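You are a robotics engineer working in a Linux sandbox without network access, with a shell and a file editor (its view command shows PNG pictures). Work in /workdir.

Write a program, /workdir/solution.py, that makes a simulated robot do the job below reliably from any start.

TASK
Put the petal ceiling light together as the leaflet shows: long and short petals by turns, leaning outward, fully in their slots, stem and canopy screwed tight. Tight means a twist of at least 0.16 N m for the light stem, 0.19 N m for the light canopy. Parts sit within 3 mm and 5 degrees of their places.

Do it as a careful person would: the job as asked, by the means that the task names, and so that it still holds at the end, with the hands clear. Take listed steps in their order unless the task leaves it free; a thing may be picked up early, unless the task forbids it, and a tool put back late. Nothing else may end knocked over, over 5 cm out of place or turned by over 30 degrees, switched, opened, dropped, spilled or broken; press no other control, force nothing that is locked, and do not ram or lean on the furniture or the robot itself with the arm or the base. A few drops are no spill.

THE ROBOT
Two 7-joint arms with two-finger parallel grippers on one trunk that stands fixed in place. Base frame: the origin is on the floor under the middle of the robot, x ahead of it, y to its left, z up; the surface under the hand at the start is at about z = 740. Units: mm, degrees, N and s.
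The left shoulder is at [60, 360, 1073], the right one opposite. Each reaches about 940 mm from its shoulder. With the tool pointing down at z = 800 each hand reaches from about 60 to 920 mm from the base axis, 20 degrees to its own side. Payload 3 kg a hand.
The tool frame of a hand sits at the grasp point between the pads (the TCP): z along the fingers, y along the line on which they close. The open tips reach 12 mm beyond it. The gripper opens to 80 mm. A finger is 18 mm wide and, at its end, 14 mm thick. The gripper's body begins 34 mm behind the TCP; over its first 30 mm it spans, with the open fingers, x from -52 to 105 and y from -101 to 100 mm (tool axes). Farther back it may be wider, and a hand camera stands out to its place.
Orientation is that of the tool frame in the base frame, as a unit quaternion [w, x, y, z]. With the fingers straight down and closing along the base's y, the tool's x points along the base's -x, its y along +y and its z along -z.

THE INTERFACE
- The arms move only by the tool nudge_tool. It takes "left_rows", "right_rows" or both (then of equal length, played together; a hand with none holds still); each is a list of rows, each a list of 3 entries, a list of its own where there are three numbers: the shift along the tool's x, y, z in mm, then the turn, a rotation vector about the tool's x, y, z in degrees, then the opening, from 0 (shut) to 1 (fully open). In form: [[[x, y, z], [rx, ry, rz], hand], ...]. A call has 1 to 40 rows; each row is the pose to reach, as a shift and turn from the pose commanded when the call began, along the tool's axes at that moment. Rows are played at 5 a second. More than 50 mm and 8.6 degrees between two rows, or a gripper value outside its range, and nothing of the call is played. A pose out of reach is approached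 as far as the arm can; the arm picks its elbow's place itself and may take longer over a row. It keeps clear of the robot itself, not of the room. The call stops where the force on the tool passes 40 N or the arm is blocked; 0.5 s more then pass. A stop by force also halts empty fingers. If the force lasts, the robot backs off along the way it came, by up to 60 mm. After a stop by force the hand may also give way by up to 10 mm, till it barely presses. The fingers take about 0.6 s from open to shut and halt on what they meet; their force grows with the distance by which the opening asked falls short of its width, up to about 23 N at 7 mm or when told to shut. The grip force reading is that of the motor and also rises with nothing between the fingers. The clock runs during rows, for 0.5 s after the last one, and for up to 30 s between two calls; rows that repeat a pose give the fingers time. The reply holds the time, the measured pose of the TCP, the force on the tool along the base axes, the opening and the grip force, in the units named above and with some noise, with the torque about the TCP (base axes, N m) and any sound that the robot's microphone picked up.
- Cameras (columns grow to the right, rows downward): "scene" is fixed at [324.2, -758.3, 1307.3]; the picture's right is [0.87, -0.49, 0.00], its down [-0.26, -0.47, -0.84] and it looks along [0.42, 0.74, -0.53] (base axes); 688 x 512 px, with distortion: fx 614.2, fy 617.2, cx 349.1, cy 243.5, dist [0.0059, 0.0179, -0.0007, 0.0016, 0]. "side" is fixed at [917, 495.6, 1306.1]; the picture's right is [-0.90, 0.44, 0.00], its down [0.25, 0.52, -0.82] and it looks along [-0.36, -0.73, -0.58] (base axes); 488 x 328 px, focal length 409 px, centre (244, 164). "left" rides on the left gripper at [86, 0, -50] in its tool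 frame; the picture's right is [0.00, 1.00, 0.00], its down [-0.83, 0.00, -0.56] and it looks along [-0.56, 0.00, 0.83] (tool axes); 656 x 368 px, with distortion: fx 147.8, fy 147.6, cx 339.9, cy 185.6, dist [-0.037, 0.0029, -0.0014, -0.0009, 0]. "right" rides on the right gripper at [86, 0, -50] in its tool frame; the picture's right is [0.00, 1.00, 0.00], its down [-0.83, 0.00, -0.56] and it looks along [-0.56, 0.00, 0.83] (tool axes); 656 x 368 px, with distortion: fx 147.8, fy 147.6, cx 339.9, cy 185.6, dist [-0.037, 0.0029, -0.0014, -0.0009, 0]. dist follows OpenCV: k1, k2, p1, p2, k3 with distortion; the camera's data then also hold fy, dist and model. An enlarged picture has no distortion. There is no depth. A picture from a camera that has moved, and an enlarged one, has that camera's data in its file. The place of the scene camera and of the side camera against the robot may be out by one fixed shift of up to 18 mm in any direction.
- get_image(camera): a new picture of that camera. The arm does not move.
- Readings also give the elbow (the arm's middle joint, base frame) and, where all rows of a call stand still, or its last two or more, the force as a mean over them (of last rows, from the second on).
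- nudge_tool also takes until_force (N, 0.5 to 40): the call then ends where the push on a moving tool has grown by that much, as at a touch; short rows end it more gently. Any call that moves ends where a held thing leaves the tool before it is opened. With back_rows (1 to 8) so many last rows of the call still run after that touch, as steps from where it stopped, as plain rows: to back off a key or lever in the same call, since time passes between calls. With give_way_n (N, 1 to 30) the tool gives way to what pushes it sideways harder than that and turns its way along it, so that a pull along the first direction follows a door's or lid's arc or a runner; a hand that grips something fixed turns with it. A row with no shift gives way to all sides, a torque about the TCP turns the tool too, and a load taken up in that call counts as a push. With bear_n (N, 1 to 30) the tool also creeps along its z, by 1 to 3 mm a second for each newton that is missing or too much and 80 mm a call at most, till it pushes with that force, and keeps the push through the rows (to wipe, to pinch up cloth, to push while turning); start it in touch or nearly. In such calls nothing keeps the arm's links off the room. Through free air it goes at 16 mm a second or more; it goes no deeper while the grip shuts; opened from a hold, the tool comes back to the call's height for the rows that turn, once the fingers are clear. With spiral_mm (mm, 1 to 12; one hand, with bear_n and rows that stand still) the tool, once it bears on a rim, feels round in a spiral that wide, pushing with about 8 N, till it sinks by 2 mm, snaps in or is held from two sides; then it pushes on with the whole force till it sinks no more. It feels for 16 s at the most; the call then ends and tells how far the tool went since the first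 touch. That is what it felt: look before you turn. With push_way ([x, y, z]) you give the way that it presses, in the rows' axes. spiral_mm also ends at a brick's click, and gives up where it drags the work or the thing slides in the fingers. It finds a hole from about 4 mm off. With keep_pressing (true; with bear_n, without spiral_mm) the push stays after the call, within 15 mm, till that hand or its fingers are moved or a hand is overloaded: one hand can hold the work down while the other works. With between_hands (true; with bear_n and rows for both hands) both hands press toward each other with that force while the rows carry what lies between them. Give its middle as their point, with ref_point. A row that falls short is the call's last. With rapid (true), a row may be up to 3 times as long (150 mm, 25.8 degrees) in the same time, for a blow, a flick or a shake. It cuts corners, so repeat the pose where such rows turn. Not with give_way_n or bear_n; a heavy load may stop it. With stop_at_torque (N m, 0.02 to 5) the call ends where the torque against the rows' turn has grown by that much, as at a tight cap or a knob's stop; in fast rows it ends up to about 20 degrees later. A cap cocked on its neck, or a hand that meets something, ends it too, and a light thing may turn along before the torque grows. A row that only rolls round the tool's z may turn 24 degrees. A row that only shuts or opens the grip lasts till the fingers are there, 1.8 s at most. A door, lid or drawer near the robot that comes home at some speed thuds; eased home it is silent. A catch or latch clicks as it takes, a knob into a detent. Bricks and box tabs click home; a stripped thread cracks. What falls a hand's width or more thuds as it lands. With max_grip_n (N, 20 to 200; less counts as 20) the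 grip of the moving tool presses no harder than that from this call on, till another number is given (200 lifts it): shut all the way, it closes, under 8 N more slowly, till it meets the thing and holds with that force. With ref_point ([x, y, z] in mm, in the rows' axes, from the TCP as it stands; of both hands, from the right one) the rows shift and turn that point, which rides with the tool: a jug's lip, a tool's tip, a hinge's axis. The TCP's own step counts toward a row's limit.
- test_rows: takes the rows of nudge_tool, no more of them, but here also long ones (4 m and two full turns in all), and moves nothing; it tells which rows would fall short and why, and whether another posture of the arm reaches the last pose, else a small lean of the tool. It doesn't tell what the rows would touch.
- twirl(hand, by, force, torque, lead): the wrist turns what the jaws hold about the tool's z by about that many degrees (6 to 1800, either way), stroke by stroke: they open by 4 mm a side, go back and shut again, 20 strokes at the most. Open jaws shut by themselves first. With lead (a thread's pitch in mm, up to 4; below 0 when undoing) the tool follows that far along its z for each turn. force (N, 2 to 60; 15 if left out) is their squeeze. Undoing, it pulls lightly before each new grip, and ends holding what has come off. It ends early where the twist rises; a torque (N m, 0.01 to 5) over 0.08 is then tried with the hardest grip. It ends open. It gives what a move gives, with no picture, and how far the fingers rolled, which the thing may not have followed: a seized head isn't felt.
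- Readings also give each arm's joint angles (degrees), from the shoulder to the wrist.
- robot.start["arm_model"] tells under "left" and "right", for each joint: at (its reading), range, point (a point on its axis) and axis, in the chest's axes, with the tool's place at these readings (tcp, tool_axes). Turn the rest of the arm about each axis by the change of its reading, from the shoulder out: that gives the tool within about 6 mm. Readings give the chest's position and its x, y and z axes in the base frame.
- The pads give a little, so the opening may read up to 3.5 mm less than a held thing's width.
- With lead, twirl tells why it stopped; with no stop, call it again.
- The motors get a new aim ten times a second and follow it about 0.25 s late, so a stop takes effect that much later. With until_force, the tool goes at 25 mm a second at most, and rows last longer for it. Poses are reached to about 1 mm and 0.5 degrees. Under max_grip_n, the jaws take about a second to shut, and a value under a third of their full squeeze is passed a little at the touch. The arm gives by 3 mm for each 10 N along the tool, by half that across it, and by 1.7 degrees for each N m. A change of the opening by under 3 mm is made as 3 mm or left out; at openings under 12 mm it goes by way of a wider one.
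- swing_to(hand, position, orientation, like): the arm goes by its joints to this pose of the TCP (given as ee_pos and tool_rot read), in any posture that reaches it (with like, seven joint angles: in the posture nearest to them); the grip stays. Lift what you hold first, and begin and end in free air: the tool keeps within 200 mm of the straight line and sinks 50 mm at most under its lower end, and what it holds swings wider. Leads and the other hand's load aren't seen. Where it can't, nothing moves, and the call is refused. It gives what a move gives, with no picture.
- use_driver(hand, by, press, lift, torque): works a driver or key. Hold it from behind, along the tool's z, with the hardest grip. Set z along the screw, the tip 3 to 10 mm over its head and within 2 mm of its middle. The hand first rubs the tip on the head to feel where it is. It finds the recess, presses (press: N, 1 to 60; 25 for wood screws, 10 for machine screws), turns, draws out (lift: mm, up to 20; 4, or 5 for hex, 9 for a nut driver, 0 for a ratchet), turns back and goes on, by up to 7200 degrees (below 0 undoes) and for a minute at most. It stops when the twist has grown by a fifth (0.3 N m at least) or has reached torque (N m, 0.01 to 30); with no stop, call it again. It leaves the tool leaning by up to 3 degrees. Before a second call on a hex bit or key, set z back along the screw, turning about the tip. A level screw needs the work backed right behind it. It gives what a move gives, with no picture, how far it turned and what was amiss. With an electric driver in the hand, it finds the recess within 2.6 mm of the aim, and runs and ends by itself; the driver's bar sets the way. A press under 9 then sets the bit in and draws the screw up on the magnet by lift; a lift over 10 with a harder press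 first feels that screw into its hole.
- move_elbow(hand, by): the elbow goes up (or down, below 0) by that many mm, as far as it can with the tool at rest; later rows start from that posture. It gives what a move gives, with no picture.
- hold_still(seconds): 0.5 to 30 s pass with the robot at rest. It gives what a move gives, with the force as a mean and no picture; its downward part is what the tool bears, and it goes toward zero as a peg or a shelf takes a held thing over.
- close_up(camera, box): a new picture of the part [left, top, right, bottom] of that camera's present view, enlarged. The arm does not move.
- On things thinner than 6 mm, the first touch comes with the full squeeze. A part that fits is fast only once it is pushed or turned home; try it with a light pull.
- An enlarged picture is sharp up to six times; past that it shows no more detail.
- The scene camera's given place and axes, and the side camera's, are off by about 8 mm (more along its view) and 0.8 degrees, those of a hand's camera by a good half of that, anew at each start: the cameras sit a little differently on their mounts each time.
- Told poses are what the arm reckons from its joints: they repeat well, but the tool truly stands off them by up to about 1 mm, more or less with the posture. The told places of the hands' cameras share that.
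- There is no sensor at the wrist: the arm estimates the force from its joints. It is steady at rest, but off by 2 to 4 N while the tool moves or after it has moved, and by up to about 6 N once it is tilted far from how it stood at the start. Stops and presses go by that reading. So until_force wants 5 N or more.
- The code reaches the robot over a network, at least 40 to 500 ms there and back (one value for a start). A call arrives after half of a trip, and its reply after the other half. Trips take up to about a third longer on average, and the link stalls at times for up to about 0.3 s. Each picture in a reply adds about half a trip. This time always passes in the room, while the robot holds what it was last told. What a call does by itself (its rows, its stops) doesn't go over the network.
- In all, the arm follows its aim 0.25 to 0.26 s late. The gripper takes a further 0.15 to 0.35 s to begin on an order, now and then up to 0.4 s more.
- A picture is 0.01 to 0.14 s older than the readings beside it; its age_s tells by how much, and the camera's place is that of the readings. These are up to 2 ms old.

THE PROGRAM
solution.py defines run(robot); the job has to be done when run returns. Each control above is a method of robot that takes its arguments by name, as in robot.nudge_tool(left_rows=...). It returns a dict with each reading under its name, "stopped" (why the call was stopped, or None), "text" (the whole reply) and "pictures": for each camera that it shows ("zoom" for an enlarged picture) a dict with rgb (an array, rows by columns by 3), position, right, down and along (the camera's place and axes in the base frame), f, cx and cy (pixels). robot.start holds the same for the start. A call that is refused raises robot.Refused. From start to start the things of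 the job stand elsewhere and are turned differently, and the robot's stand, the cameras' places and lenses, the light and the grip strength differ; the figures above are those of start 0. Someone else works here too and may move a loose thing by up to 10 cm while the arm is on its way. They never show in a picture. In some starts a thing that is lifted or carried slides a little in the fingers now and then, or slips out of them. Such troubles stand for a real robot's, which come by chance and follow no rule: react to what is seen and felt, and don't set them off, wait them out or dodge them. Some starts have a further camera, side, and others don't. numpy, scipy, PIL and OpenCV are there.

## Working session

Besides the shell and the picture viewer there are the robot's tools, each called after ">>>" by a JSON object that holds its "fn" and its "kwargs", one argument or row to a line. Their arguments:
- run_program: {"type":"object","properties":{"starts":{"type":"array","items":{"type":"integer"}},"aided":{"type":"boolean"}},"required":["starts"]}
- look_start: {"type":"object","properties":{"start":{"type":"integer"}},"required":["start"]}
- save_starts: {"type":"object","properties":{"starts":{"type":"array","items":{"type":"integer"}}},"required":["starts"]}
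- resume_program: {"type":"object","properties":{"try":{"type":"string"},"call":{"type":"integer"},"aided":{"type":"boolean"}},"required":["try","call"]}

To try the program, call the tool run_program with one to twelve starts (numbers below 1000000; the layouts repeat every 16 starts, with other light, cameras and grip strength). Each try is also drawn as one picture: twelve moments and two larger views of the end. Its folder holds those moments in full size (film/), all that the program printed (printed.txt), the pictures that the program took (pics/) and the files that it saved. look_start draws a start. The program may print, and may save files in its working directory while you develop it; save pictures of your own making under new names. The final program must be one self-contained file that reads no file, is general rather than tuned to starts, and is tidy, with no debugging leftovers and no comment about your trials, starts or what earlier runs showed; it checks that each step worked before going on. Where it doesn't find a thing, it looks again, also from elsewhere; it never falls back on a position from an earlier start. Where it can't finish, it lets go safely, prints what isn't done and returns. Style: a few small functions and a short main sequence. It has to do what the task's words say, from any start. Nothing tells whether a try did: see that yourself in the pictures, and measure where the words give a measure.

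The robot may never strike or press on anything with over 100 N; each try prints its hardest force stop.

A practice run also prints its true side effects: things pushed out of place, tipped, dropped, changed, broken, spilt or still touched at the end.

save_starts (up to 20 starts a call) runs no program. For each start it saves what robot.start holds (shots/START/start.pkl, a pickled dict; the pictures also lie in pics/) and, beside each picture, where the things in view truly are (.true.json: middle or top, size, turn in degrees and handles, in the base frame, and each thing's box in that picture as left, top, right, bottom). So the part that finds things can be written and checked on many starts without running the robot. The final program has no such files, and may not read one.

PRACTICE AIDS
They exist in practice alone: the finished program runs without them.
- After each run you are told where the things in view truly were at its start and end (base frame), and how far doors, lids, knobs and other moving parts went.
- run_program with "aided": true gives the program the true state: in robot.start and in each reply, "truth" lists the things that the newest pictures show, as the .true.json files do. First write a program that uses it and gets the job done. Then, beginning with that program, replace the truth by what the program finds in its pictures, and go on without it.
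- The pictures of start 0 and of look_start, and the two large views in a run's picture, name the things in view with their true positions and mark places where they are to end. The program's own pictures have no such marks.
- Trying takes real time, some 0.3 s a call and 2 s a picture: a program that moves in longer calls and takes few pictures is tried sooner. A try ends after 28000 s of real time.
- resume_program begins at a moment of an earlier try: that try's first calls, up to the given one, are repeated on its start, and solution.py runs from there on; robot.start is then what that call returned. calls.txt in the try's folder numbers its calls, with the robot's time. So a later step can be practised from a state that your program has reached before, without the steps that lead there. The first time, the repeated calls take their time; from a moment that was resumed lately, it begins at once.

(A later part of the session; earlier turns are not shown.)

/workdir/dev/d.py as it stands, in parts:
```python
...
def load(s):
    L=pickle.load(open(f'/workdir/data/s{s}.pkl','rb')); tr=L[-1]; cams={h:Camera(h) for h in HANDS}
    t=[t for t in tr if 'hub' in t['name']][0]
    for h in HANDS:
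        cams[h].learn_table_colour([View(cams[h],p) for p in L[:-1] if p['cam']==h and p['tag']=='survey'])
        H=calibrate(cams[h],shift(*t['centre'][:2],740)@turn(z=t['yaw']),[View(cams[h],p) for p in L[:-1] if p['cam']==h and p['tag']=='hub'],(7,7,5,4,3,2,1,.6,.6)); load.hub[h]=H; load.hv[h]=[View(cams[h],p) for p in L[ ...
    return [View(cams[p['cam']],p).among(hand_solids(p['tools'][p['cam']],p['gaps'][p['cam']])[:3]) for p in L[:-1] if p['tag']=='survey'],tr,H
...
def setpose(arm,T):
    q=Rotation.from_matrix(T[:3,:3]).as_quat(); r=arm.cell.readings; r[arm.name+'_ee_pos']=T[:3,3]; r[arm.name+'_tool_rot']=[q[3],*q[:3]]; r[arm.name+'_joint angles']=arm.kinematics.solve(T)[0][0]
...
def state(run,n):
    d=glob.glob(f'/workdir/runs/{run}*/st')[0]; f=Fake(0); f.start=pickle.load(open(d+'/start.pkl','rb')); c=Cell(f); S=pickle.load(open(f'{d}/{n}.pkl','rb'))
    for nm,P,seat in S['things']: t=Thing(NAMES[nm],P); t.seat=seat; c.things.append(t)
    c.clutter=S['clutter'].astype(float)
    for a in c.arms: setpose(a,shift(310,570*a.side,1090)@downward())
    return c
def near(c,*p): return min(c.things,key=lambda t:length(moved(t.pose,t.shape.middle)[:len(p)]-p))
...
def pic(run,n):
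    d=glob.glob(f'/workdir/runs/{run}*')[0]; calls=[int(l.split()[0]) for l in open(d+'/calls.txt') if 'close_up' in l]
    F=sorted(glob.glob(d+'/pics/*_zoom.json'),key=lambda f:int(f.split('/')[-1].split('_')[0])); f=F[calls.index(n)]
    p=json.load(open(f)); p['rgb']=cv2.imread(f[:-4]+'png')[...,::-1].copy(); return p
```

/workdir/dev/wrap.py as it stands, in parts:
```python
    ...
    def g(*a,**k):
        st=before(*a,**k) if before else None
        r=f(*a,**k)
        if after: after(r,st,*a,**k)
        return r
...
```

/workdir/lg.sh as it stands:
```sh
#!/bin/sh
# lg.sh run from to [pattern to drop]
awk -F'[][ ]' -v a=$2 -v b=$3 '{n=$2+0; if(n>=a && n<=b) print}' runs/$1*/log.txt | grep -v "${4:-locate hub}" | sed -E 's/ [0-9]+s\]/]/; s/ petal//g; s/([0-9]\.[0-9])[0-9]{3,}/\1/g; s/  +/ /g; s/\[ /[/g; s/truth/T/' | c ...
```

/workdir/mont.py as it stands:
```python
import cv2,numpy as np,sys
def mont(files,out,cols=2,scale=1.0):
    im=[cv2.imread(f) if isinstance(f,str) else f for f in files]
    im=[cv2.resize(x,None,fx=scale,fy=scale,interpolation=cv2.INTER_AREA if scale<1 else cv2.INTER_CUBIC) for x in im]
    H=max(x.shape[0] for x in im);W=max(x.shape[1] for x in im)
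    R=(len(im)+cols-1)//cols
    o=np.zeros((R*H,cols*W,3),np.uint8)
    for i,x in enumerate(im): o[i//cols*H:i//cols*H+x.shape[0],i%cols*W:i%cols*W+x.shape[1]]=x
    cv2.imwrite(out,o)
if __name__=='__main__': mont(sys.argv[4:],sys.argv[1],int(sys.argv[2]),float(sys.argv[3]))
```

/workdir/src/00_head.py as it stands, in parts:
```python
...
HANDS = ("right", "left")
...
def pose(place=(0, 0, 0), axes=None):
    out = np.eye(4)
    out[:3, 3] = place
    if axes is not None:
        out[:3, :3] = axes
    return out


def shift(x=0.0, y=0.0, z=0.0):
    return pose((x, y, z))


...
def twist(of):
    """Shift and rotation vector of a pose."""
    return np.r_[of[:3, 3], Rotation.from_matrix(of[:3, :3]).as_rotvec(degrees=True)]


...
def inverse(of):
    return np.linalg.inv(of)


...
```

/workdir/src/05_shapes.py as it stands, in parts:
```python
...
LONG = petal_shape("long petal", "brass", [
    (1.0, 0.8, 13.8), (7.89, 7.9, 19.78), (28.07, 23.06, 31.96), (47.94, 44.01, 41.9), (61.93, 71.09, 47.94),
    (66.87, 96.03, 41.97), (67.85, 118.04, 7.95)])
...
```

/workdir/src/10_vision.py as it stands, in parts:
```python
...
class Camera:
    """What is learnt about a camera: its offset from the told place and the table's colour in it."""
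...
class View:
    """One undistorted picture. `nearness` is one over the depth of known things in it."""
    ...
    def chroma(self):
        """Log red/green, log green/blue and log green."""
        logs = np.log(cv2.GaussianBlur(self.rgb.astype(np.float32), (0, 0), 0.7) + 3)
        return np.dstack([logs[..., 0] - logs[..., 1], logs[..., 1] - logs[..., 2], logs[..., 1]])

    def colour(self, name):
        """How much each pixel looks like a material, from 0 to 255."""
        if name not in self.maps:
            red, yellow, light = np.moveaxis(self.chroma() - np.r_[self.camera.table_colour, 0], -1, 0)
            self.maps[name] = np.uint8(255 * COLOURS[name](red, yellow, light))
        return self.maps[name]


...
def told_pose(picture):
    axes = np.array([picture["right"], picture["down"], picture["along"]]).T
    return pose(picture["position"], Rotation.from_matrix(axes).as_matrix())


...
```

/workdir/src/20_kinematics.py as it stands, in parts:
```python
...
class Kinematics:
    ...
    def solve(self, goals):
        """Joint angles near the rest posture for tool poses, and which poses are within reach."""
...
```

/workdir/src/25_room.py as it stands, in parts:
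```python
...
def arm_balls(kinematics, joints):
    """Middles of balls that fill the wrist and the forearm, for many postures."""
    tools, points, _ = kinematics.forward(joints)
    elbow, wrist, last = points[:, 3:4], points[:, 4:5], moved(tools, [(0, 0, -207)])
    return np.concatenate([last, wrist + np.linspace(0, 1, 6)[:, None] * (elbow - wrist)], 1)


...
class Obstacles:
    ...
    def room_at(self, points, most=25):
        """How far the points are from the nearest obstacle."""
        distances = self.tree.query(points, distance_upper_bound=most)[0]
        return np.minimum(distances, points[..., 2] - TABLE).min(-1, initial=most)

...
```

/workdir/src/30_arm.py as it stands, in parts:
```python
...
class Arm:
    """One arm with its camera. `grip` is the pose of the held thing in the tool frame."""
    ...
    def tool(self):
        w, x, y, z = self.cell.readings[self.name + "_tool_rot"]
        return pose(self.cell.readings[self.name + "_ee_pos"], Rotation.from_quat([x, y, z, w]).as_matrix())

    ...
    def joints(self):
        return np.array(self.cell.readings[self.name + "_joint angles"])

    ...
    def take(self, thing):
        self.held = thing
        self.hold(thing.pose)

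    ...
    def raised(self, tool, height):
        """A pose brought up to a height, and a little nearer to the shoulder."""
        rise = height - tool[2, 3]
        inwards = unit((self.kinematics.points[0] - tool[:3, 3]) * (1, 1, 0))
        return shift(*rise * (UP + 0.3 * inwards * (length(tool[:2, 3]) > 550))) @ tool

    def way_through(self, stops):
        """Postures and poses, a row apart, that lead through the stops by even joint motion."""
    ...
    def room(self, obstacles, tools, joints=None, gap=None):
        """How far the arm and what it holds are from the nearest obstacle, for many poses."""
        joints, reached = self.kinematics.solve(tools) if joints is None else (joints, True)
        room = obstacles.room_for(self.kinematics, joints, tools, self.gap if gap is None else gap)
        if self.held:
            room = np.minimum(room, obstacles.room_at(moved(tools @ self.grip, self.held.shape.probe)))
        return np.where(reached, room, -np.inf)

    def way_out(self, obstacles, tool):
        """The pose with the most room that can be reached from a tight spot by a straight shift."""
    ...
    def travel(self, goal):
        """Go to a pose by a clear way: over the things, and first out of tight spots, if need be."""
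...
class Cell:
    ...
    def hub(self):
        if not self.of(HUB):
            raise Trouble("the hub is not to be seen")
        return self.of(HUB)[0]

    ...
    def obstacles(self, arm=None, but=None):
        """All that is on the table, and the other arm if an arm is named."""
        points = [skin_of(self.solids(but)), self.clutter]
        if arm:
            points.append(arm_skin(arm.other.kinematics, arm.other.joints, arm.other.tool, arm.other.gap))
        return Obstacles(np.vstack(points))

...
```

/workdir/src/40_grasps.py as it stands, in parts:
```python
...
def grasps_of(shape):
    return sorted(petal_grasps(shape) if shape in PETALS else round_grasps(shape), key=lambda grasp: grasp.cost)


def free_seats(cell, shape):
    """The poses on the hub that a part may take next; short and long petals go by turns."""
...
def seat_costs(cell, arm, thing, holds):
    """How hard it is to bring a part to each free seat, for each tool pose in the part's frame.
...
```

View /workdir/v/a.png

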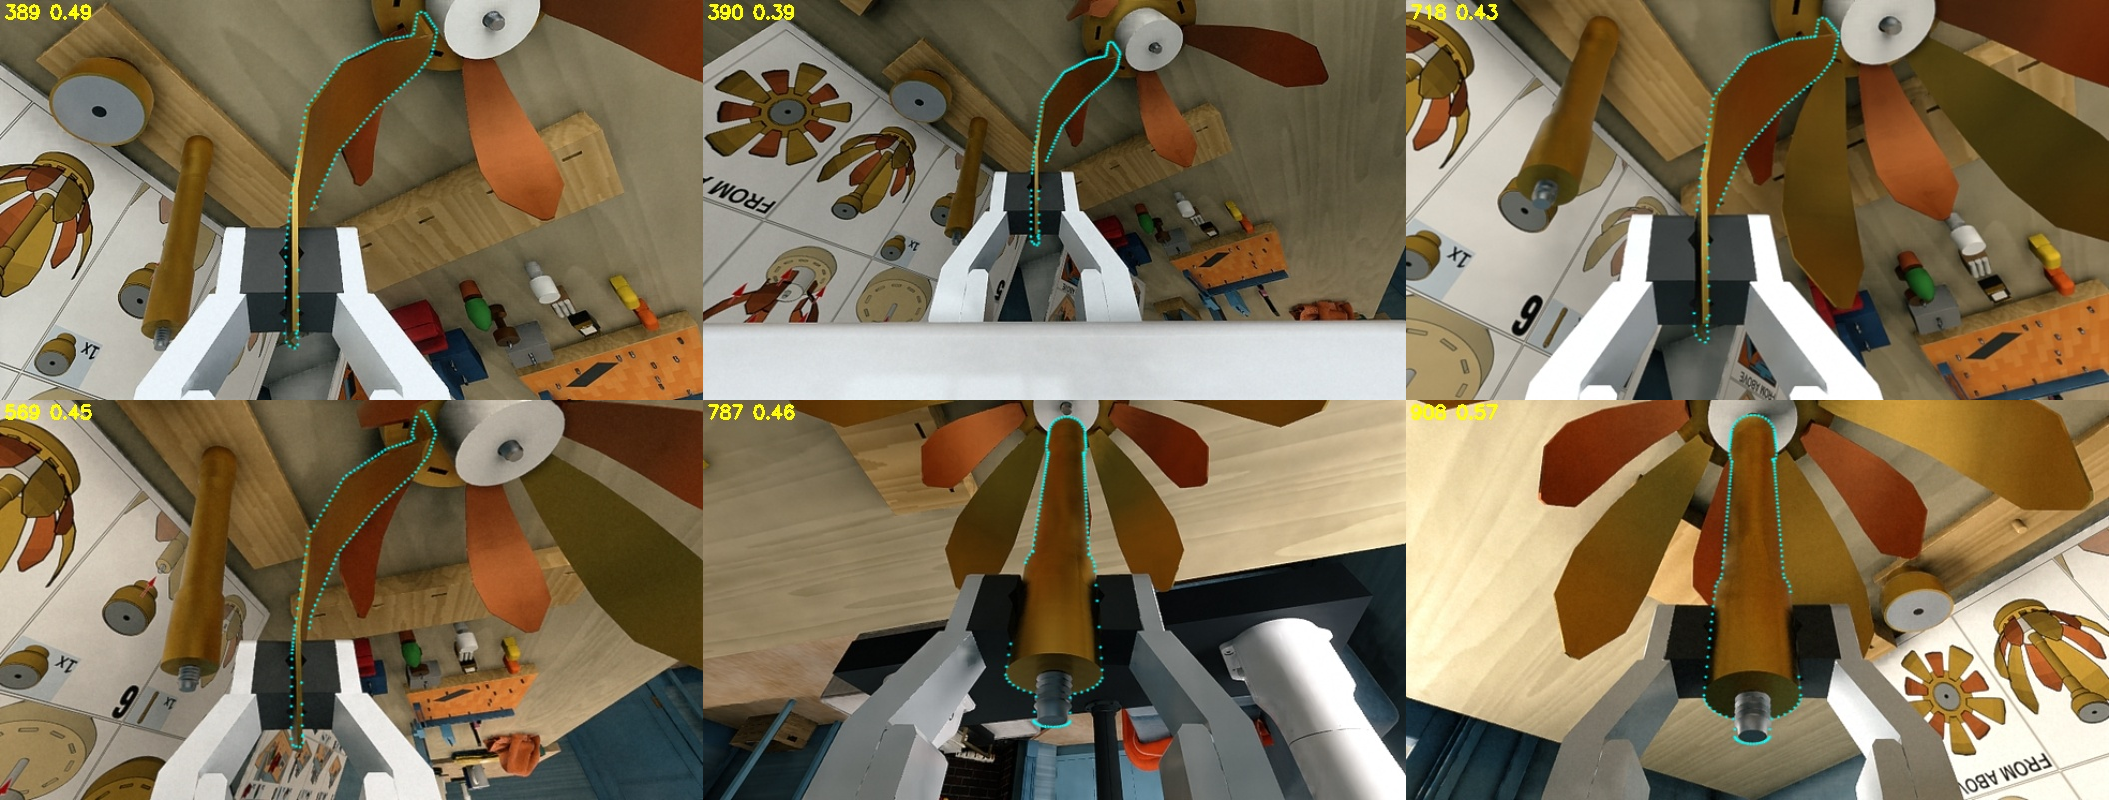

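```bash
cd /workdir/dev && cat > t19.py <<'EOF'
from d import *
ims=[]
for run,n,h in(('021_start56',389,0),('021_start48',718,0),('021_start51',569,0),('021_start50',787,1),('021_start57',908,0)):
    S=pickle.load(open(sorted(glob.glob(f'/workdir/runs/{run}/st/[0-9]*.pkl'))[0],'rb')); cam=Camera('x'); cam.offset,cam.table_colour=S['cams'][h]
    v=View(cam,pic(run,n)); im=np.vstack([v.rgb[...,::-1],np.dstack([v.colour('wood'),v.colour('brass'),v.colour('copper')])]); ims.append(cv2.resize(im,(480,int(im.shape[0]*480/im.shape[1])))[:540]); print(run,cam.table_colour,v.rgb.shape)
cv2.imwrite('../v/a.png',np.hstack([np.pad(i,((0,540-len(i)),(0,0),(0,0))) for i in ims]))
EOF
python3 t19.py; cd ..; ./lg.sh 021_start49 300 330; ./lg.sh 021_start49 610 634 | head -30
```

```text
021_start56 [0.06 0.24] (373, 656, 3)
021_start48 [0.09 0.25] (373, 656, 3)
021_start51 [0.12 0.28] (373, 656, 3)
021_start50 [0.11 0.27] (373, 656, 3)
021_start57 [0.11 0.27] (373, 656, 3)
[305] locate short[740 42 748] [1. -0.4 -0.1 -0.7 0. -0.9] s0.99 T[0.3 -0.4 0.1]
[305] grasp w32/44@21 tilt8 c3.0 7.7
[308] locate short[740 42 748] [-0. -0. -0.1 0. 0. -0. ] s0.99 T[0.2 -0.3 0.1]
[312] touch left [0.5 -0. 0.1] [1.0, -0.4, -1.1]
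[313] closed left 3.0 [0.7, -0.6, -1.5]
[317] held left 0 True [-7. -11.3 9. 40.4 -9.8 19.7] s0.76 gap3.0 T[-4.1 10.7 12.9]
[317] meet Fw2/22@79 tilt48 c0.1 [584. 220.7 848.2] giver [0.1 -0.8 -0.7] taker [-0.1 0.7 -0.7]
[320] held left 0 True [-0.1 -0.2 0.1 1.2 -0.6 0.5] s0.77 gap3.0 T[-10.8 10.2 9.3]
[326] held left 2 False [0. -0. -0. 0. 0. 0.] s0.39 gap3.0 T[-11. 10. 9.1]
[326] TROUBLE Trouble the short is not seen in the left hand @ install mount bring hand_over meet
[328] meet Fw2/22@79 tilt53 c0.1 [488.6 -181.8 842.8] giver [-0.3 -0.7 -0.6] taker [-0.2 0.8 -0.6]
[612] held right 0 True [-0.3 -0. 0.1 0.2 0.1 0.1] s0.81 gap47.0 T[0.3 1.1 0. ]
[612] meet Fw2/22@107 tilt55 c0.6 [418.8 -239.6 877.2] giver [-0.2 0.9 -0.4] taker [-0.1 -0.8 -0.6]
[614] held right 0 True [0.1 -0.7 0.1 0. 0.2 -0.1] s0.76 gap47.0 T[1.4 1.1 0.6]
[622] held right 2 True [-0. 1.4 1.7 0.2 0.2 0.1] s0.76 gap47.0 T[-0.4 -0.2 -0.1]
[624] held right 3 True [0.2 -0. 0.2 0.1 0. 0.1] s0.74 gap47.0 T[-0.5 -0.4 -0.3]
[626] held right 3 True [0. -0.2 -0.4 -0.1 -0. 0.1] s0.75 gap47.0 T[-0.4 -0.2 -0.3]
[629] touch left [-0.4 -0. -0. ] [1.9, -0.2, -0.7]
[630] closed left 3.0 [1.7, -0.6, -0.3]
[634] held left 0 True [0.7 -0.9 0.2 1.2 -0.1 0.3] s0.82 gap3.0 T[-1. -0.9 -0.3]
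[634] TROUBLE Lost the left arm has no clear way @ install mount bring insert travel
[634] set_down long[452 -216 922]
[634] TROUBLE Lost the left arm has no clear way @ _run_code empty_hands set_down travel
[634] set_down long[452 -216 922]
[634] TROUBLE Lost the left arm has no clear way @ _run_code empty_hands set_down travel
[634] set_down long[452 -216 922]
[634] TROUBLE Lost the left arm has no clear way @ _run_code empty_hands set_down travel
[634] set_down long[452 -216 922]
[634] TROUBLE Lost the left arm has no clear way @ _run_code empty_hands set_down travel
[634] set_down long[452 -216 922]
[634] TROUBLE Lost the left arm has no clear way @ _run_code empty_hands set_down travel
[634] set_down long[452 -216 922]
[634] TROUBLE Lost the left arm has no clear way @ _run_code empty_hands set_down travel
[634] Traceback (most recent call last):
```

View /workdir/v/a.png

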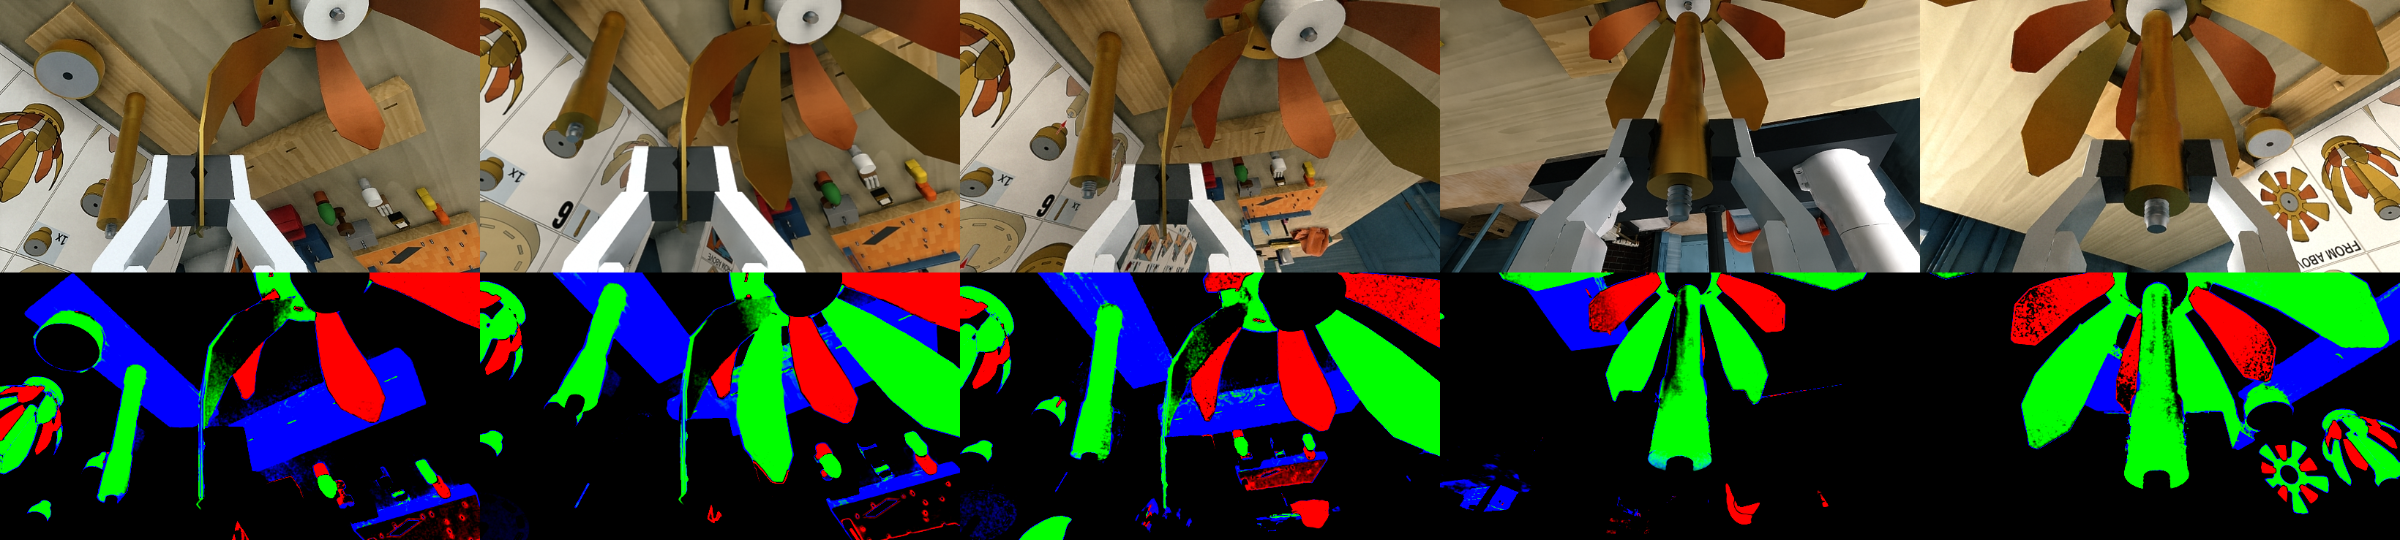

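```bash
cd /workdir/dev && tail -3 ../runs/021_start49/calls.txt | cut -c1-400; ls ../runs/021_start49; cat > t19.py <<'EOF'
from d import *
for run,n,h,P in(('021_start56',389,0,[(310,90),(330,65),(360,50),(295,120),(500,150),(300,170)]),('021_start48',718,0,[(320,90),(340,65),(370,50),(300,130)]),('021_start50',787,1,[(345,60),(348,100),(330,100)])):
    S=pickle.load(open(sorted(glob.glob(f'/workdir/runs/{run}/st/[0-9]*.pkl'))[0],'rb')); cam=Camera('x'); cam.offset,cam.table_colour=S['cams'][h]
    v=View(cam,pic(run,n)); c=v.chroma()-np.r_[cam.table_colour,0]; print([c[y,x].round(2).tolist() for x,y in P])
EOF
python3 t19.py
```

```text
632 1176.1 s nudge_tool
633 1180.7 s nudge_tool
634 1180.8 s close_up
calls.txt
film
film.png
log.txt
o
pics
printed.txt
solution.py
st
[[0.4699999988079071, 0.9200000166893005, 4.159999847412109], [0.550000011920929, 1.1699999570846558, 4.039999961853027], [0.5299999713897705, 1.1799999475479126, 3.940000057220459], [0.38999998569488525, 0.75, 4.139999866485596], [0.5, 0.41999998688697815, 4.690000057220459], [0.30000001192092896, 0.6800000071525574, 4.199999809265137]]
[[0.6499999761581421, 1.4600000381469727, 3.859999895095825], [0.5899999737739563, 1.2699999809265137, 3.9000000953674316], [0.47999998927116394, 1.4299999475479126, 4.010000228881836], [0.5, 1.2599999904632568, 4.050000190734863]]
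[[0.4099999964237213, 1.4600000381469727, 3.690000057220459], [0.3700000047683716, 1.2799999713897705, 3.7699999809265137], [0.5199999809265137, 1.6299999952316284, 3.8299999237060547]]
```

View /workdir/runs/021_start49/film.png

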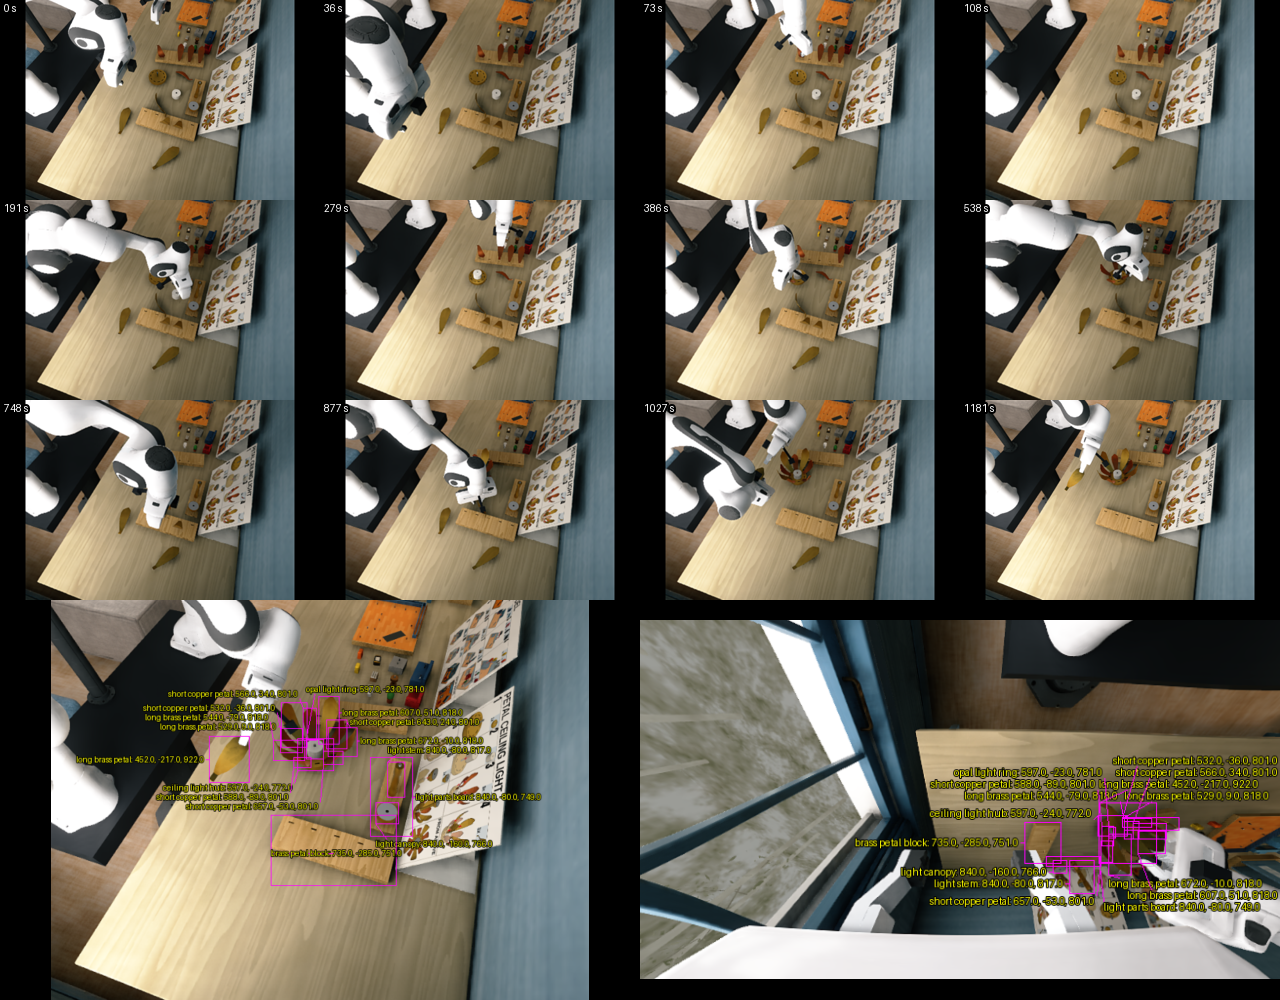

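```bash
cd /workdir/dev && cat >> d.py <<'EOF'
def last_state(run,n):
    return state(run,max(k for k in (int(f.split('/')[-1][:-4]) for f in glob.glob(f'/workdir/runs/{run}*/st/[0-9]*.pkl')) if k<=n))
def at_pic(run,n,hand):
    c=last_state(run,n); a=c.arms[HANDS.index(hand)]; setpose(a,told_pose(pic(run,n))@inverse(a.mount)); return c,a
EOF
cat > t20.py <<'EOF'
from d import *
c,a=at_pic('021_start49',634,'left'); t=near(c,782,-442); g=[g for g in grasps_of(LONG) if g.final and g.cost==0][0]; t.pose=a.tool@inverse(g.tool); a.take(t); c.readings['left_finger_gap']=3
o=c.obstacles(a,but=t); print(a.tool,a.joints,a.kinematics.solve(a.tool)[1],a.kinematics.low,a.kinematics.high,a.room(o,a.tool[None]),o.room_at(arm_balls(a.kinematics,a.joints[None]),150))
for h in(930,1000,1070): r=a.raised(a.tool,h); print(h,a.kinematics.solve(r))
print(twist(inverse(a.tool)@a.way_out(o,a.tool)))
EOF
python3 t20.py; cd ..;  ./lg.sh 021_start48 165 181;  ./lg.sh 021_start48 1040 1055 | head -12; ./lg.sh 021_start60 455 580 | grep -v "held\|touch\|locate"; ./lg.sh 021_start51 625 636 | head
```

```text
[[   0.88    0.46   -0.13  487.02]
 [   0.18   -0.57   -0.8  -184.18]
 [  -0.44    0.68   -0.58  968.75]
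 [   0.      0.      0.      1.  ]] [  16.58   28.     34.22  110.45   69.77   29.28 -171.28] [ True] [-154.  -89. -154.   51. -154.  -25. -203.] [154.  89. 154. 166. 154. 171. 113.] [25.] [150.]
930 (array([[  15.74,   33.06,   35.68,  109.64,   71.35,   26.54, -176.23]]), array([ True]))
1000 (array([[  17.32,   24.26,   32.93,  110.67,   68.28,   31.57, -167.26]]), array([ True]))
1070 (array([[  19.02,   17.11,   29.88,  109.76,   64.38,   36.85, -158.35]]), array([ True]))
[-57.81  88.49 -75.68  -0.     0.     0.  ]
[168] locate short[502 -11 746] [0. 0. -0.2 -0. -0.1 -0. ] s1.00 T[0.6 0.7 -0.4]
[172] touch left [0.3 0.1 -0.7] [0.4, 0.2, -0.4]
[173] closed right 12.0 [0.7, 0.0, -0.7]
[176] held right 0 True [0.2 0.2 -0.6 0.3 0.1 0.2] s1.00 gap12.0 T[0.6 0.8 -0.3]
[176] meet Fw2/22@79 tilt59 c0.1 [465.2 87.3 862.5] giver [-0.1 0.9 -0.5] taker [-0.2 -0.8 -0.5]
[179] held right 0 True [-0.3 -1. -1.7 0.1 -0. 0.3] s0.94 gap12.0 T[0.9 0.5 0. ]
[180] TROUBLE Lost the left arm has no clear way @ install mount bring hand_over meet travel
[180] meet Fw2/22@79 tilt62 c0.1 [459.9 -213.3 864.4] giver [-0.2 0.9 -0.5] taker [-0.3 -0.8 -0.5]
[1040] held right 2 True [0.2 -0.1 2.7 0.1 0.8 0.3] s0.96 gap12.0 T[0.6 1. -0.3]
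[1044] held right 3 True [0.1 0.2 0.2 -0. -0.2 -0.2] s0.97 gap12.0 T[-0.3 1. -0.5]
[1046] held right 3 True [0.2 -0. 0.2 -0.1 -0.7 -0.4] s0.98 gap12.0 T[-0.3 0.6 -0.8]
[1049] touch left [-0. 0.3 -0.1] [1.8, 0.5, -0.1]
[1050] closed left 46.8 [1.3, 1.0, -0.4]
[1055] held left 0 True [-0.4 -0.1 -0.5 0. 0.9 -0.4] s0.91 gap46.8 T[0.3 1.4 0.1]
[1055] meet Fw2/22@107 tilt51 c0.2 [515.4 119.9 860.4] giver [-0.1 -0.8 -0.5] taker [-0.4 0.7 -0.6]
[1055] TROUBLE Lost the left arm has no clear way @ install mount bring hand_over meet travel
[1055] meet Fw2/22@107 tilt51 c0.2 [435.4 219.9 860.4] giver [-0.1 -0.8 -0.5] taker [-0.4 0.7 -0.6]
[1055] TROUBLE Lost the left arm has no clear way @ install mount bring hand_over meet travel
[1055] meet Fw2/22@107 tilt45 c0.2 [569.1 219.3 911.1] giver [-0.2 -0.8 -0.5] taker [0.2 0.7 -0.7]
[1055] TROUBLE Lost the left arm has no clear way @ install mount bring hand_over meet travel
[466] dragged [-18.3 -10.9 0.2] s0.89 T[0.1 -0.5 -1.1]
[466] done [('ri', 1), ('sh', 4), ('lo', 0), ('st', 0), ('ca', 0)] cpu154
[466] INSTALL short
[466] chose mount short[827 304 747] left
[471] plan_drag left short[827 304 746] inf [0.86, -0.0, -0.5] [10. 17.3 0. ] at [13.8 7.3 -17.1] [0.3 0.2 -0.9]
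[472] TROUBLE Lost the left arm has no clear way @ install mount bring pick drag travel
[492] TROUBLE Lost the right arm has no clear way @ _run_code take_stock take_stock survey travel
[531] stock cpu10 hub:1 rack:2 board:1 leaflet:2 ring:1 stem:1 canopy:1 short:5 long:5 clutter 81109
[531] stem[789 21 817] canopy[789 -59 766] short[826 304 746] long[546 -284 746] long[618 -127 763] long[654 -203 812] long[715 -206 81
[531] INSTALL short
[531] chose mount short[826 304 746] right
[534] TROUBLE Trouble the short cannot be looked at @ install mount examine views_of
[534] INSTALL short
[534] chose mount short[826 304 746] left
[539] plan_drag left short[827 303 746] inf [0.86, 0.0, -0.5] [-19.3 -5.2 0. ] at [23.8 2.8 -7.8] [0.3 -0. -1. ]
[558] dragged [-22.1 -6.6 0.4] s0.92 T[0.1 0.2 -0.8]
[558] done [('ri', 1), ('sh', 4), ('lo', 0), ('st', 0), ('ca', 0)] cpu206
[558] INSTALL short
[558] chose mount short[805 297 747] left
[563] grasp w13/21@-14 tilt15 c2.2 11.7
[563] plan_drag left short[805 297 746] 11.7 [0.86, -0.0, -0.51] None
[570] closed left 11.9 [0.5, -0.4, -0.8]
[574] TROUBLE Trouble the short cannot be passed to the other hand @ install mount bring hand_over plan_hand_over
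[574] set_down short[805 297 881]
[627] held left 0 True [-1.3 -3.8 -3.8 -0.8 0.6 -0.8] s0.68 gap2.8 T[-4.6 4. 4.2]
[627] lined [-2. -4.6 20.1] 1.1
[632] touch left [-4.5 -0.1 -17.4] [-1.0, -0.8, -0.8]
[636] held left 0 False [0. 0. 0. -0. -0. 0.] s0.51 gap2.8 T[-2.5 1.2 0.3]
[636] TROUBLE Trouble the long is not seen in the left hand @ install mount bring insert line_up
[636] set_down long[728 41 843]
[636] TROUBLE Lost the left arm has no clear way @ _run_code empty_hands set_down travel
[636] set_down long[728 41 843]
[636] TROUBLE Lost the left arm has no clear way @ _run_code empty_hands set_down travel
[636] set_down long[728 41 843]
```

```bash
cd /workdir/dev && cat >> t20.py <<'EOF'
Arm.follow=lambda s,t:print('follow',len(t)); Arm.move=lambda *a,**k:None
seat=free_seats(c,LONG)[seat_costs(c,a,t,[inverse(a.grip)]).argmin()]; goal=c.hub.pose@seat@shift(z=51)@inverse(a.grip); print(a.kinematics.solve(goal))
try: a.travel(goal)
except Trouble as e: print(e)
for h in (0,1000,1140):
    j,T=a.way_through([a.raised(e,h) for e in(a.tool,goal) if e[2,3]<h]+[goal]); print(h,a.room(o,T,j).round())
EOF
python3 t20.py | tail -12; python3 - <<'EOF'
import pickle
s=pickle.load(open('/workdir/runs/021_start49/st/start.pkl','rb')); print(s['arm_model']['left']); print(s['text'][:100])
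EOF
python3 ../mont.py ../v/a.png 2 1.2 ../runs/021_start49/film/*11*.png ../runs/021_start48/film/*11*.png 2>&1 | tail -1; ls ../runs/021_start49/film
```

```text
 [   0.18   -0.57   -0.8  -184.18]
 [  -0.44    0.68   -0.58  968.75]
 [   0.      0.      0.      1.  ]] [  16.58   28.     34.22  110.45   69.77   29.28 -171.28] [ True] [-154.  -89. -154.   51. -154.  -25. -203.] [154.  89. 154. 166. 154. 171. 113.] [25.] [150.]
930 (array([[  15.74,   33.06,   35.68,  109.64,   71.35,   26.54, -176.23]]), array([ True]))
1000 (array([[  17.32,   24.26,   32.93,  110.67,   68.28,   31.57, -167.26]]), array([ True]))
1070 (array([[  19.02,   17.11,   29.88,  109.76,   64.38,   36.85, -158.35]]), array([ True]))
[-57.81  88.49 -75.68  -0.     0.     0.  ]
(array([[  33.92,   49.86,    8.73,   63.82,   -8.16,   69.23, -109.07]]), array([ True]))
follow 23
0 [25. 25. 25. 25. 25. 25. 25. 25. 25.  3.  0.  8. 17.]
1000 [25. 25. 25. 25. 25. 25. 25. 25. 25. 18.  5. 25. 25. 25. 25. 25. 25. 17.]
1140 [25. 25. 25. 25. 25. 25. 25. 25. 25. 25. 25. 25. 25. 25. 25. 25. 25. 25. 25. 25. 25. 25. 25. 25. 25. 25. 25. 25. 25. 25. 17.]
{'at': [13.21, -0.94, 4.84, 132.3, 0.11, 48.62, 18.02], 'range': [[-164.0, 164.0], [-99.0, 99.0], [-164.0, 164.0], [6.0, 174.0], [-164.0, 164.0], [-33.0, 179.0], [-209.0, 119.0]], 'point': [[60.0, 360.0, 0.0], [60.0, 360.0, 0.0], [55.0, 361.2, 316.0], [133.4, 335.6, 317.3], [459.3, 229.7, 125.5], [459.3, 229.7, 125.5], [543.1, 202.5, 18.5]], 'axis': [[0.0, 0.0, -1.0], [0.2285, 0.9735, 0.0], [0.0159, -0.0037, -0.9999], [0.3098, 0.9508, 0.0014], [-0.7139, 0.2317, 0.6608], [0.3086, 0.9512, -0.0001], [-0.0003, 0.0002, 1.0]], 'slides': [False, False, False, False, False, False, False], 'tcp': [543.1, 202.5, -81.5], 'tool_axes': [[-1.0, -0.0008, -0.0003], [-0.0008, 1.0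, -0.0002], [0.0003, -0.0002, -1.0]]}
time: 0.0
left_ee_pos: [542.9, 202.7, 991.5]
left_tool_rot: [0.0, -0.001, 1.0, 0.0]
left_contact_for
00_0s.png
01_36s.png
02_73s.png
03_108s.png
04_191s.png
05_279s.png
06_386s.png
07_538s.png
08_748s.png
09_877s.png
10_1027s.png
11_1181s.png
```

```bash
cd /workdir && python3 mont.py v/a.png 2 1 runs/021_start49/film/11*.png runs/021_start48/film/11*.png; grep -c . runs/021_start49/log.txt; tail -30 runs/021_start49/log.txt | cut -c1-150 | grep -A1 File | tail -20
```

```text
317
  File "solution.py", line 1995, in run
    try: _run(robot)
--
  File "solution.py", line 1891, in run
    empty_hands(cell)
--
  File "solution.py", line 1878, in empty_hands
    set_down(cell, arm)
--
  File "solution.py", line 1918, in g
    r=f(*a,**k)
  File "solution.py", line 1588, in set_down
    arm.travel(shift(z=50) @ goal)
--
  File "solution.py", line 985, in travel
    raise Lost(f"the {self.name} arm has no clear way")
--
  File "solution.py", line 1958, in _tinit
    if len(_S['tr'])>7: raise KeyError('too many')
```

View /workdir/v/a.png

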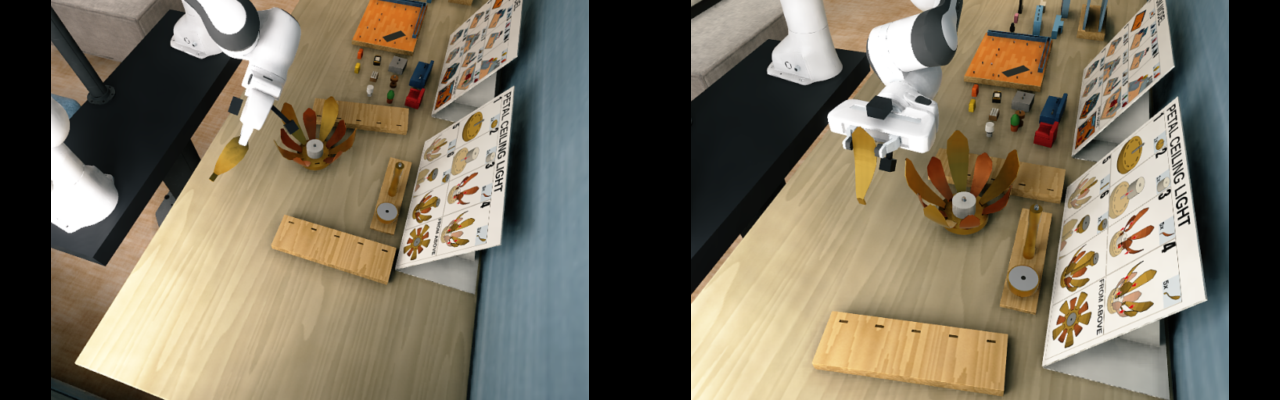

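```bash
cd /workdir && cat > solution.py <<'EOF'
def run(robot):
    print({k:v for k,v in robot.hold_still(seconds=.5).items() if 'joint' in k or 'ee_pos' in k or 'rot' in k})
EOF
```

```text
(no output)
```

>>> {"fn": "resume_program", "kwargs": {
  "try": "021_start49",
  "call": 633
}}

```text
start 49: the program ran to its end; ended at 1182 s after 1 calls; force stops 0; side effects: light petal04 is still touched; picture: runs/022_start49/film.png
truly, at the start (base frame, mm): ceiling light hub middle [597.0, -24.0, 772.0], turned -98.0 degrees; long brass petal middle [519.0, -331.0, 746.0], turned 97.0 degrees; long brass petal middle [674.0, -198.0, 767.0], turned -171.0 degrees; long brass petal middle [735.0, -292.0, 813.0], turned -90.0 degrees; long brass petal middle [797.0, -292.0, 813.0], turned -90.0 degrees; long brass petal middle [782.0, -442.0, 746.0], turned 56.0 degrees; short copper petal middle [803.0, 180.0, 797.0], turned 98.0 degrees; short copper petal middle [742.0, 171.0, 797.0], turned 98.0 degrees; short copper petal middle [681.0, 162.0, 797.0], turned 98.0 degrees; short copper petal middle [740.0, 42.0, 748.0], turned 120.0 degrees; short copper petal middle [552.0, 163.0, 773.0], turned -54.0 degrees; opal light ring middle [733.0, -103.0, 755.0], turned -4.0 degrees; light stem middle [840.0, -80.0, 817.0], turned 90.0 degrees; light canopy middle [840.0, -160.0, 766.0], turned 90.0 degrees; copper petal block middle [680.0, 164.0, 751.0], turned 98.0 degrees; miniature lamp middle [685.0, 275.0, 757.0], turned -94.0 degrees
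truly, at the end (base frame, mm): ceiling light hub middle [597.0, -24.0, 772.0], turned -98.0 degrees; long brass petal middle [672.0, -10.0, 818.0], turned 10.0 degrees; long brass petal middle [529.0, 9.0, 818.0], turned 154.0 degrees; long brass petal middle [544.0, -79.0, 818.0], turned -134.0 degrees; long brass petal middle [607.0, 51.0, 818.0], turned 82.0 degrees; long brass petal middle [452.0, -217.0, 922.0], turned -47.0 degrees; short copper petal middle [566.0, 34.0, 801.0], turned 118.0 degrees; short copper petal middle [588.0, -89.0, 801.0], turned -98.0 degrees; short copper petal middle [532.0, -36.0, 801.0], turned -170.0 degrees; short copper petal middle [643.0, 24.0, 801.0], turned 46.0 degrees; short copper petal middle [657.0, -53.0, 801.0], turned -26.0 degrees; opal light ring middle [597.0, -23.0, 781.0], turned 125.0 degrees; light stem middle [840.0, -80.0, 817.0], turned 90.0 degrees; light canopy middle [840.0, -160.0, 766.0], turned 90.0 degrees; brass petal block middle [735.0, -285.0, 751.0], turned -90.0 degrees; light parts board middle [840.0, -80.0, 749.0], turned -90.0 degrees
{'left_ee_pos': [486.9, -184.5, 969.3], 'left_tool_rot': [0.428, 0.869, 0.187, -0.165], 'left_joint angles': [99.1, 44.5, -65.2, 110.3, 108.1, 70.4, -172.2], 'right_ee_pos': [309.6, -569.9, 1089.7], 'right_tool_rot': [0.0, 0.0, 1.0, 0.003], 'right_joint angles': [-77.9, -49.3, 32.1, 152.3, 24.9, 74.1, -63.1]}
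```

```bash
cd /workdir && python3 mont.py v/a.png 2 0.8 runs/021_start50/o/0845_st.jpg runs/021_start57/o/0966_st.jpg runs/021_start50/o/0537_lo.jpg runs/021_start56/o/0831_lo.jpg runs/021_start60/o/0917_lo.jpg runs/021_start49/o/0326_sh.jpg runs/021_start49/o/0317_sh.jpg runs/021_start51/o/0635_lo.jpg; ./lg.sh 021_start50 789 845 xxx | tail -22; ./lg.sh 021_start57 940 1081 | grep -v "^\[[0-9]*\] \(stem\|canopy\)"
```

```text
[796] touch left [0.1 0. -6.3] [2.1, 0.6, 0.5]
[798] INSTALL stem
[798] chose mount stem[520 200 809] right
[806] locate stem[522 200 809] [-1.5 -0.3 -0.3 -0. -0. 9.7] s0.84 T[-1.7 -0.4 -0.1]
[806] grasp Fw22/36@119 tilt0 c0.0 0.2
[810] locate stem[522 200 809] [0.2 0.4 0.2 -0. -0. 154.8] s0.80 T[-1.5 0. -0.3]
[815] touch left [0.5 -0.1 0.6] [-0.3, -2.8, 0.4]
[816] closed right 21.3 [-0.2, -2.8, 0.6]
[819] held right 0 True [0.2 0.5 0.2 -0.3 0.3 -0.3] s0.75 gap21.3 T[-1.3 0. -0.6]
[823] locate hub [0.8 -2. 0.5] yaw21.2 s0.81 hub21 ste2 can-156
[825] held right 0 True [-1.5 -0.7 0.4 0.5 0.9 0. ] s0.53 gap21.3 T[-1.2 -1.2 -0.9]
[828] locate hub [-0.3 0.4 -0. ] yaw21.2 s0.83 hub21 ste2 can-156
[830] held right 0 True [-0.6 -0.2 0.1 0.2 0.1 0. ] s0.55 gap21.3 T[-1.1 -1.5 -0.3]
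[830] lined [-1.3 -0.7 17.2] 0.2
[835] touch left [2.4 0.1 -14. ] [-2.6, -0.3, 0.3]
[835] inserted [1.6 -1.1 8.1] 0.0 135.0
[836] note twirl fingers rolled: 750.0 strokes: 9
[837] note twirl fingers rolled: 538.0 strokes: 8
[838] note twirl fingers rolled: 601.0 strokes: 11
[839] stop twirl [] the twist at the wrist rose to the torque asked for
[839] note twirl fingers rolled: 252.0 strokes: 4
[845] TROUBLE Lost the stem is not where it was @ install mount examine locate
[943] held right 0 True [-0.6 0.3 -7.6 -0.3 -3. 0.4] s0.55 gap21.9 T[-0.6 -0.4 8.5]
[948] held right 0 True [32.4 -4.7 7.4 -5.1 -31.4 8.2] s0.53 gap21.9 T[-32.8 -1.9 0.8]
[953] held right 0 False [0. -0. -0. 0. 0. 0.] s0.46 gap21.9 T[-27. 2.5 17.5]
[953] TROUBLE Trouble the stem is not seen in the right hand @ install mount bring insert line_up
[953] set_down stem[557 -31 880]
[959] touch left [0.2 0.2 -0.1] [0.4, 1.1, 0.8]
[961] INSTALL stem
[961] chose mount stem[580 -360 803] right
[966] TROUBLE Lost the stem is not where it was @ install mount examine locate
[1005] stock cpu17 hub:1 rack:2 board:1 leaflet:2 ring:1 stem:1 canopy:1 short:5 long:5 clutter 67999
[1005] INSTALL stem
[1005] chose mount stem[603 -360 751] right
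[1011] locate stem[603 -360 751] [0.1 -0.1 -0.5 -0.4 -0.6 -20.2] s0.79 T[-1.8 0. 0.2]
[1011] grasp w22/36@118 tilt3 c1.2 5.3
[1014] locate stem[603 -360 751] [-0.1 -0.2 0. 0.1 -0.2 36. ] s0.76 T[-1.8 0.1 0.1]
[1018] touch left [0. 0.4 -0.5] [1.2, 0.3, 2.7]
[1019] closed right 0.0 [1.1, 0.3, 2.5]
[1020] TROUBLE Lost the stem is not in the right hand @ install mount bring pick look_at_held lose
[1063] stock cpu20 hub:1 rack:2 board:1 leaflet:2 ring:1 stem:1 canopy:1 short:5 long:5 clutter 77177
[1063] INSTALL stem
[1063] chose mount stem[607 -298 751] right
[1070] locate stem[607 -299 751] [-0.4 -0.1 0.2 0.1 -0.2 29.9] s0.73 T[5.8 -1.4 0.4]
[1070] grasp w22/36@12 tilt3 c1.2 5.3
[1073] locate stem[607 -298 751] [0.1 -0.2 -0. -0.1 0. -57.5] s0.73 T[5.7 -1.6 0.2]
[1077] touch left [0.2 -0.1 0.6] [1.9, -0.2, 4.4]
[1078] closed right 0.0 [1.7, -0.2, 4.5]
[1079] TROUBLE Lost the stem is not in the right hand @ install mount bring pick look_at_held lose
[1081] TROUBLE Lost the right arm has no clear way @ _run_code take_stock take_stock survey travel
[1081] Traceback (most recent call last):
```

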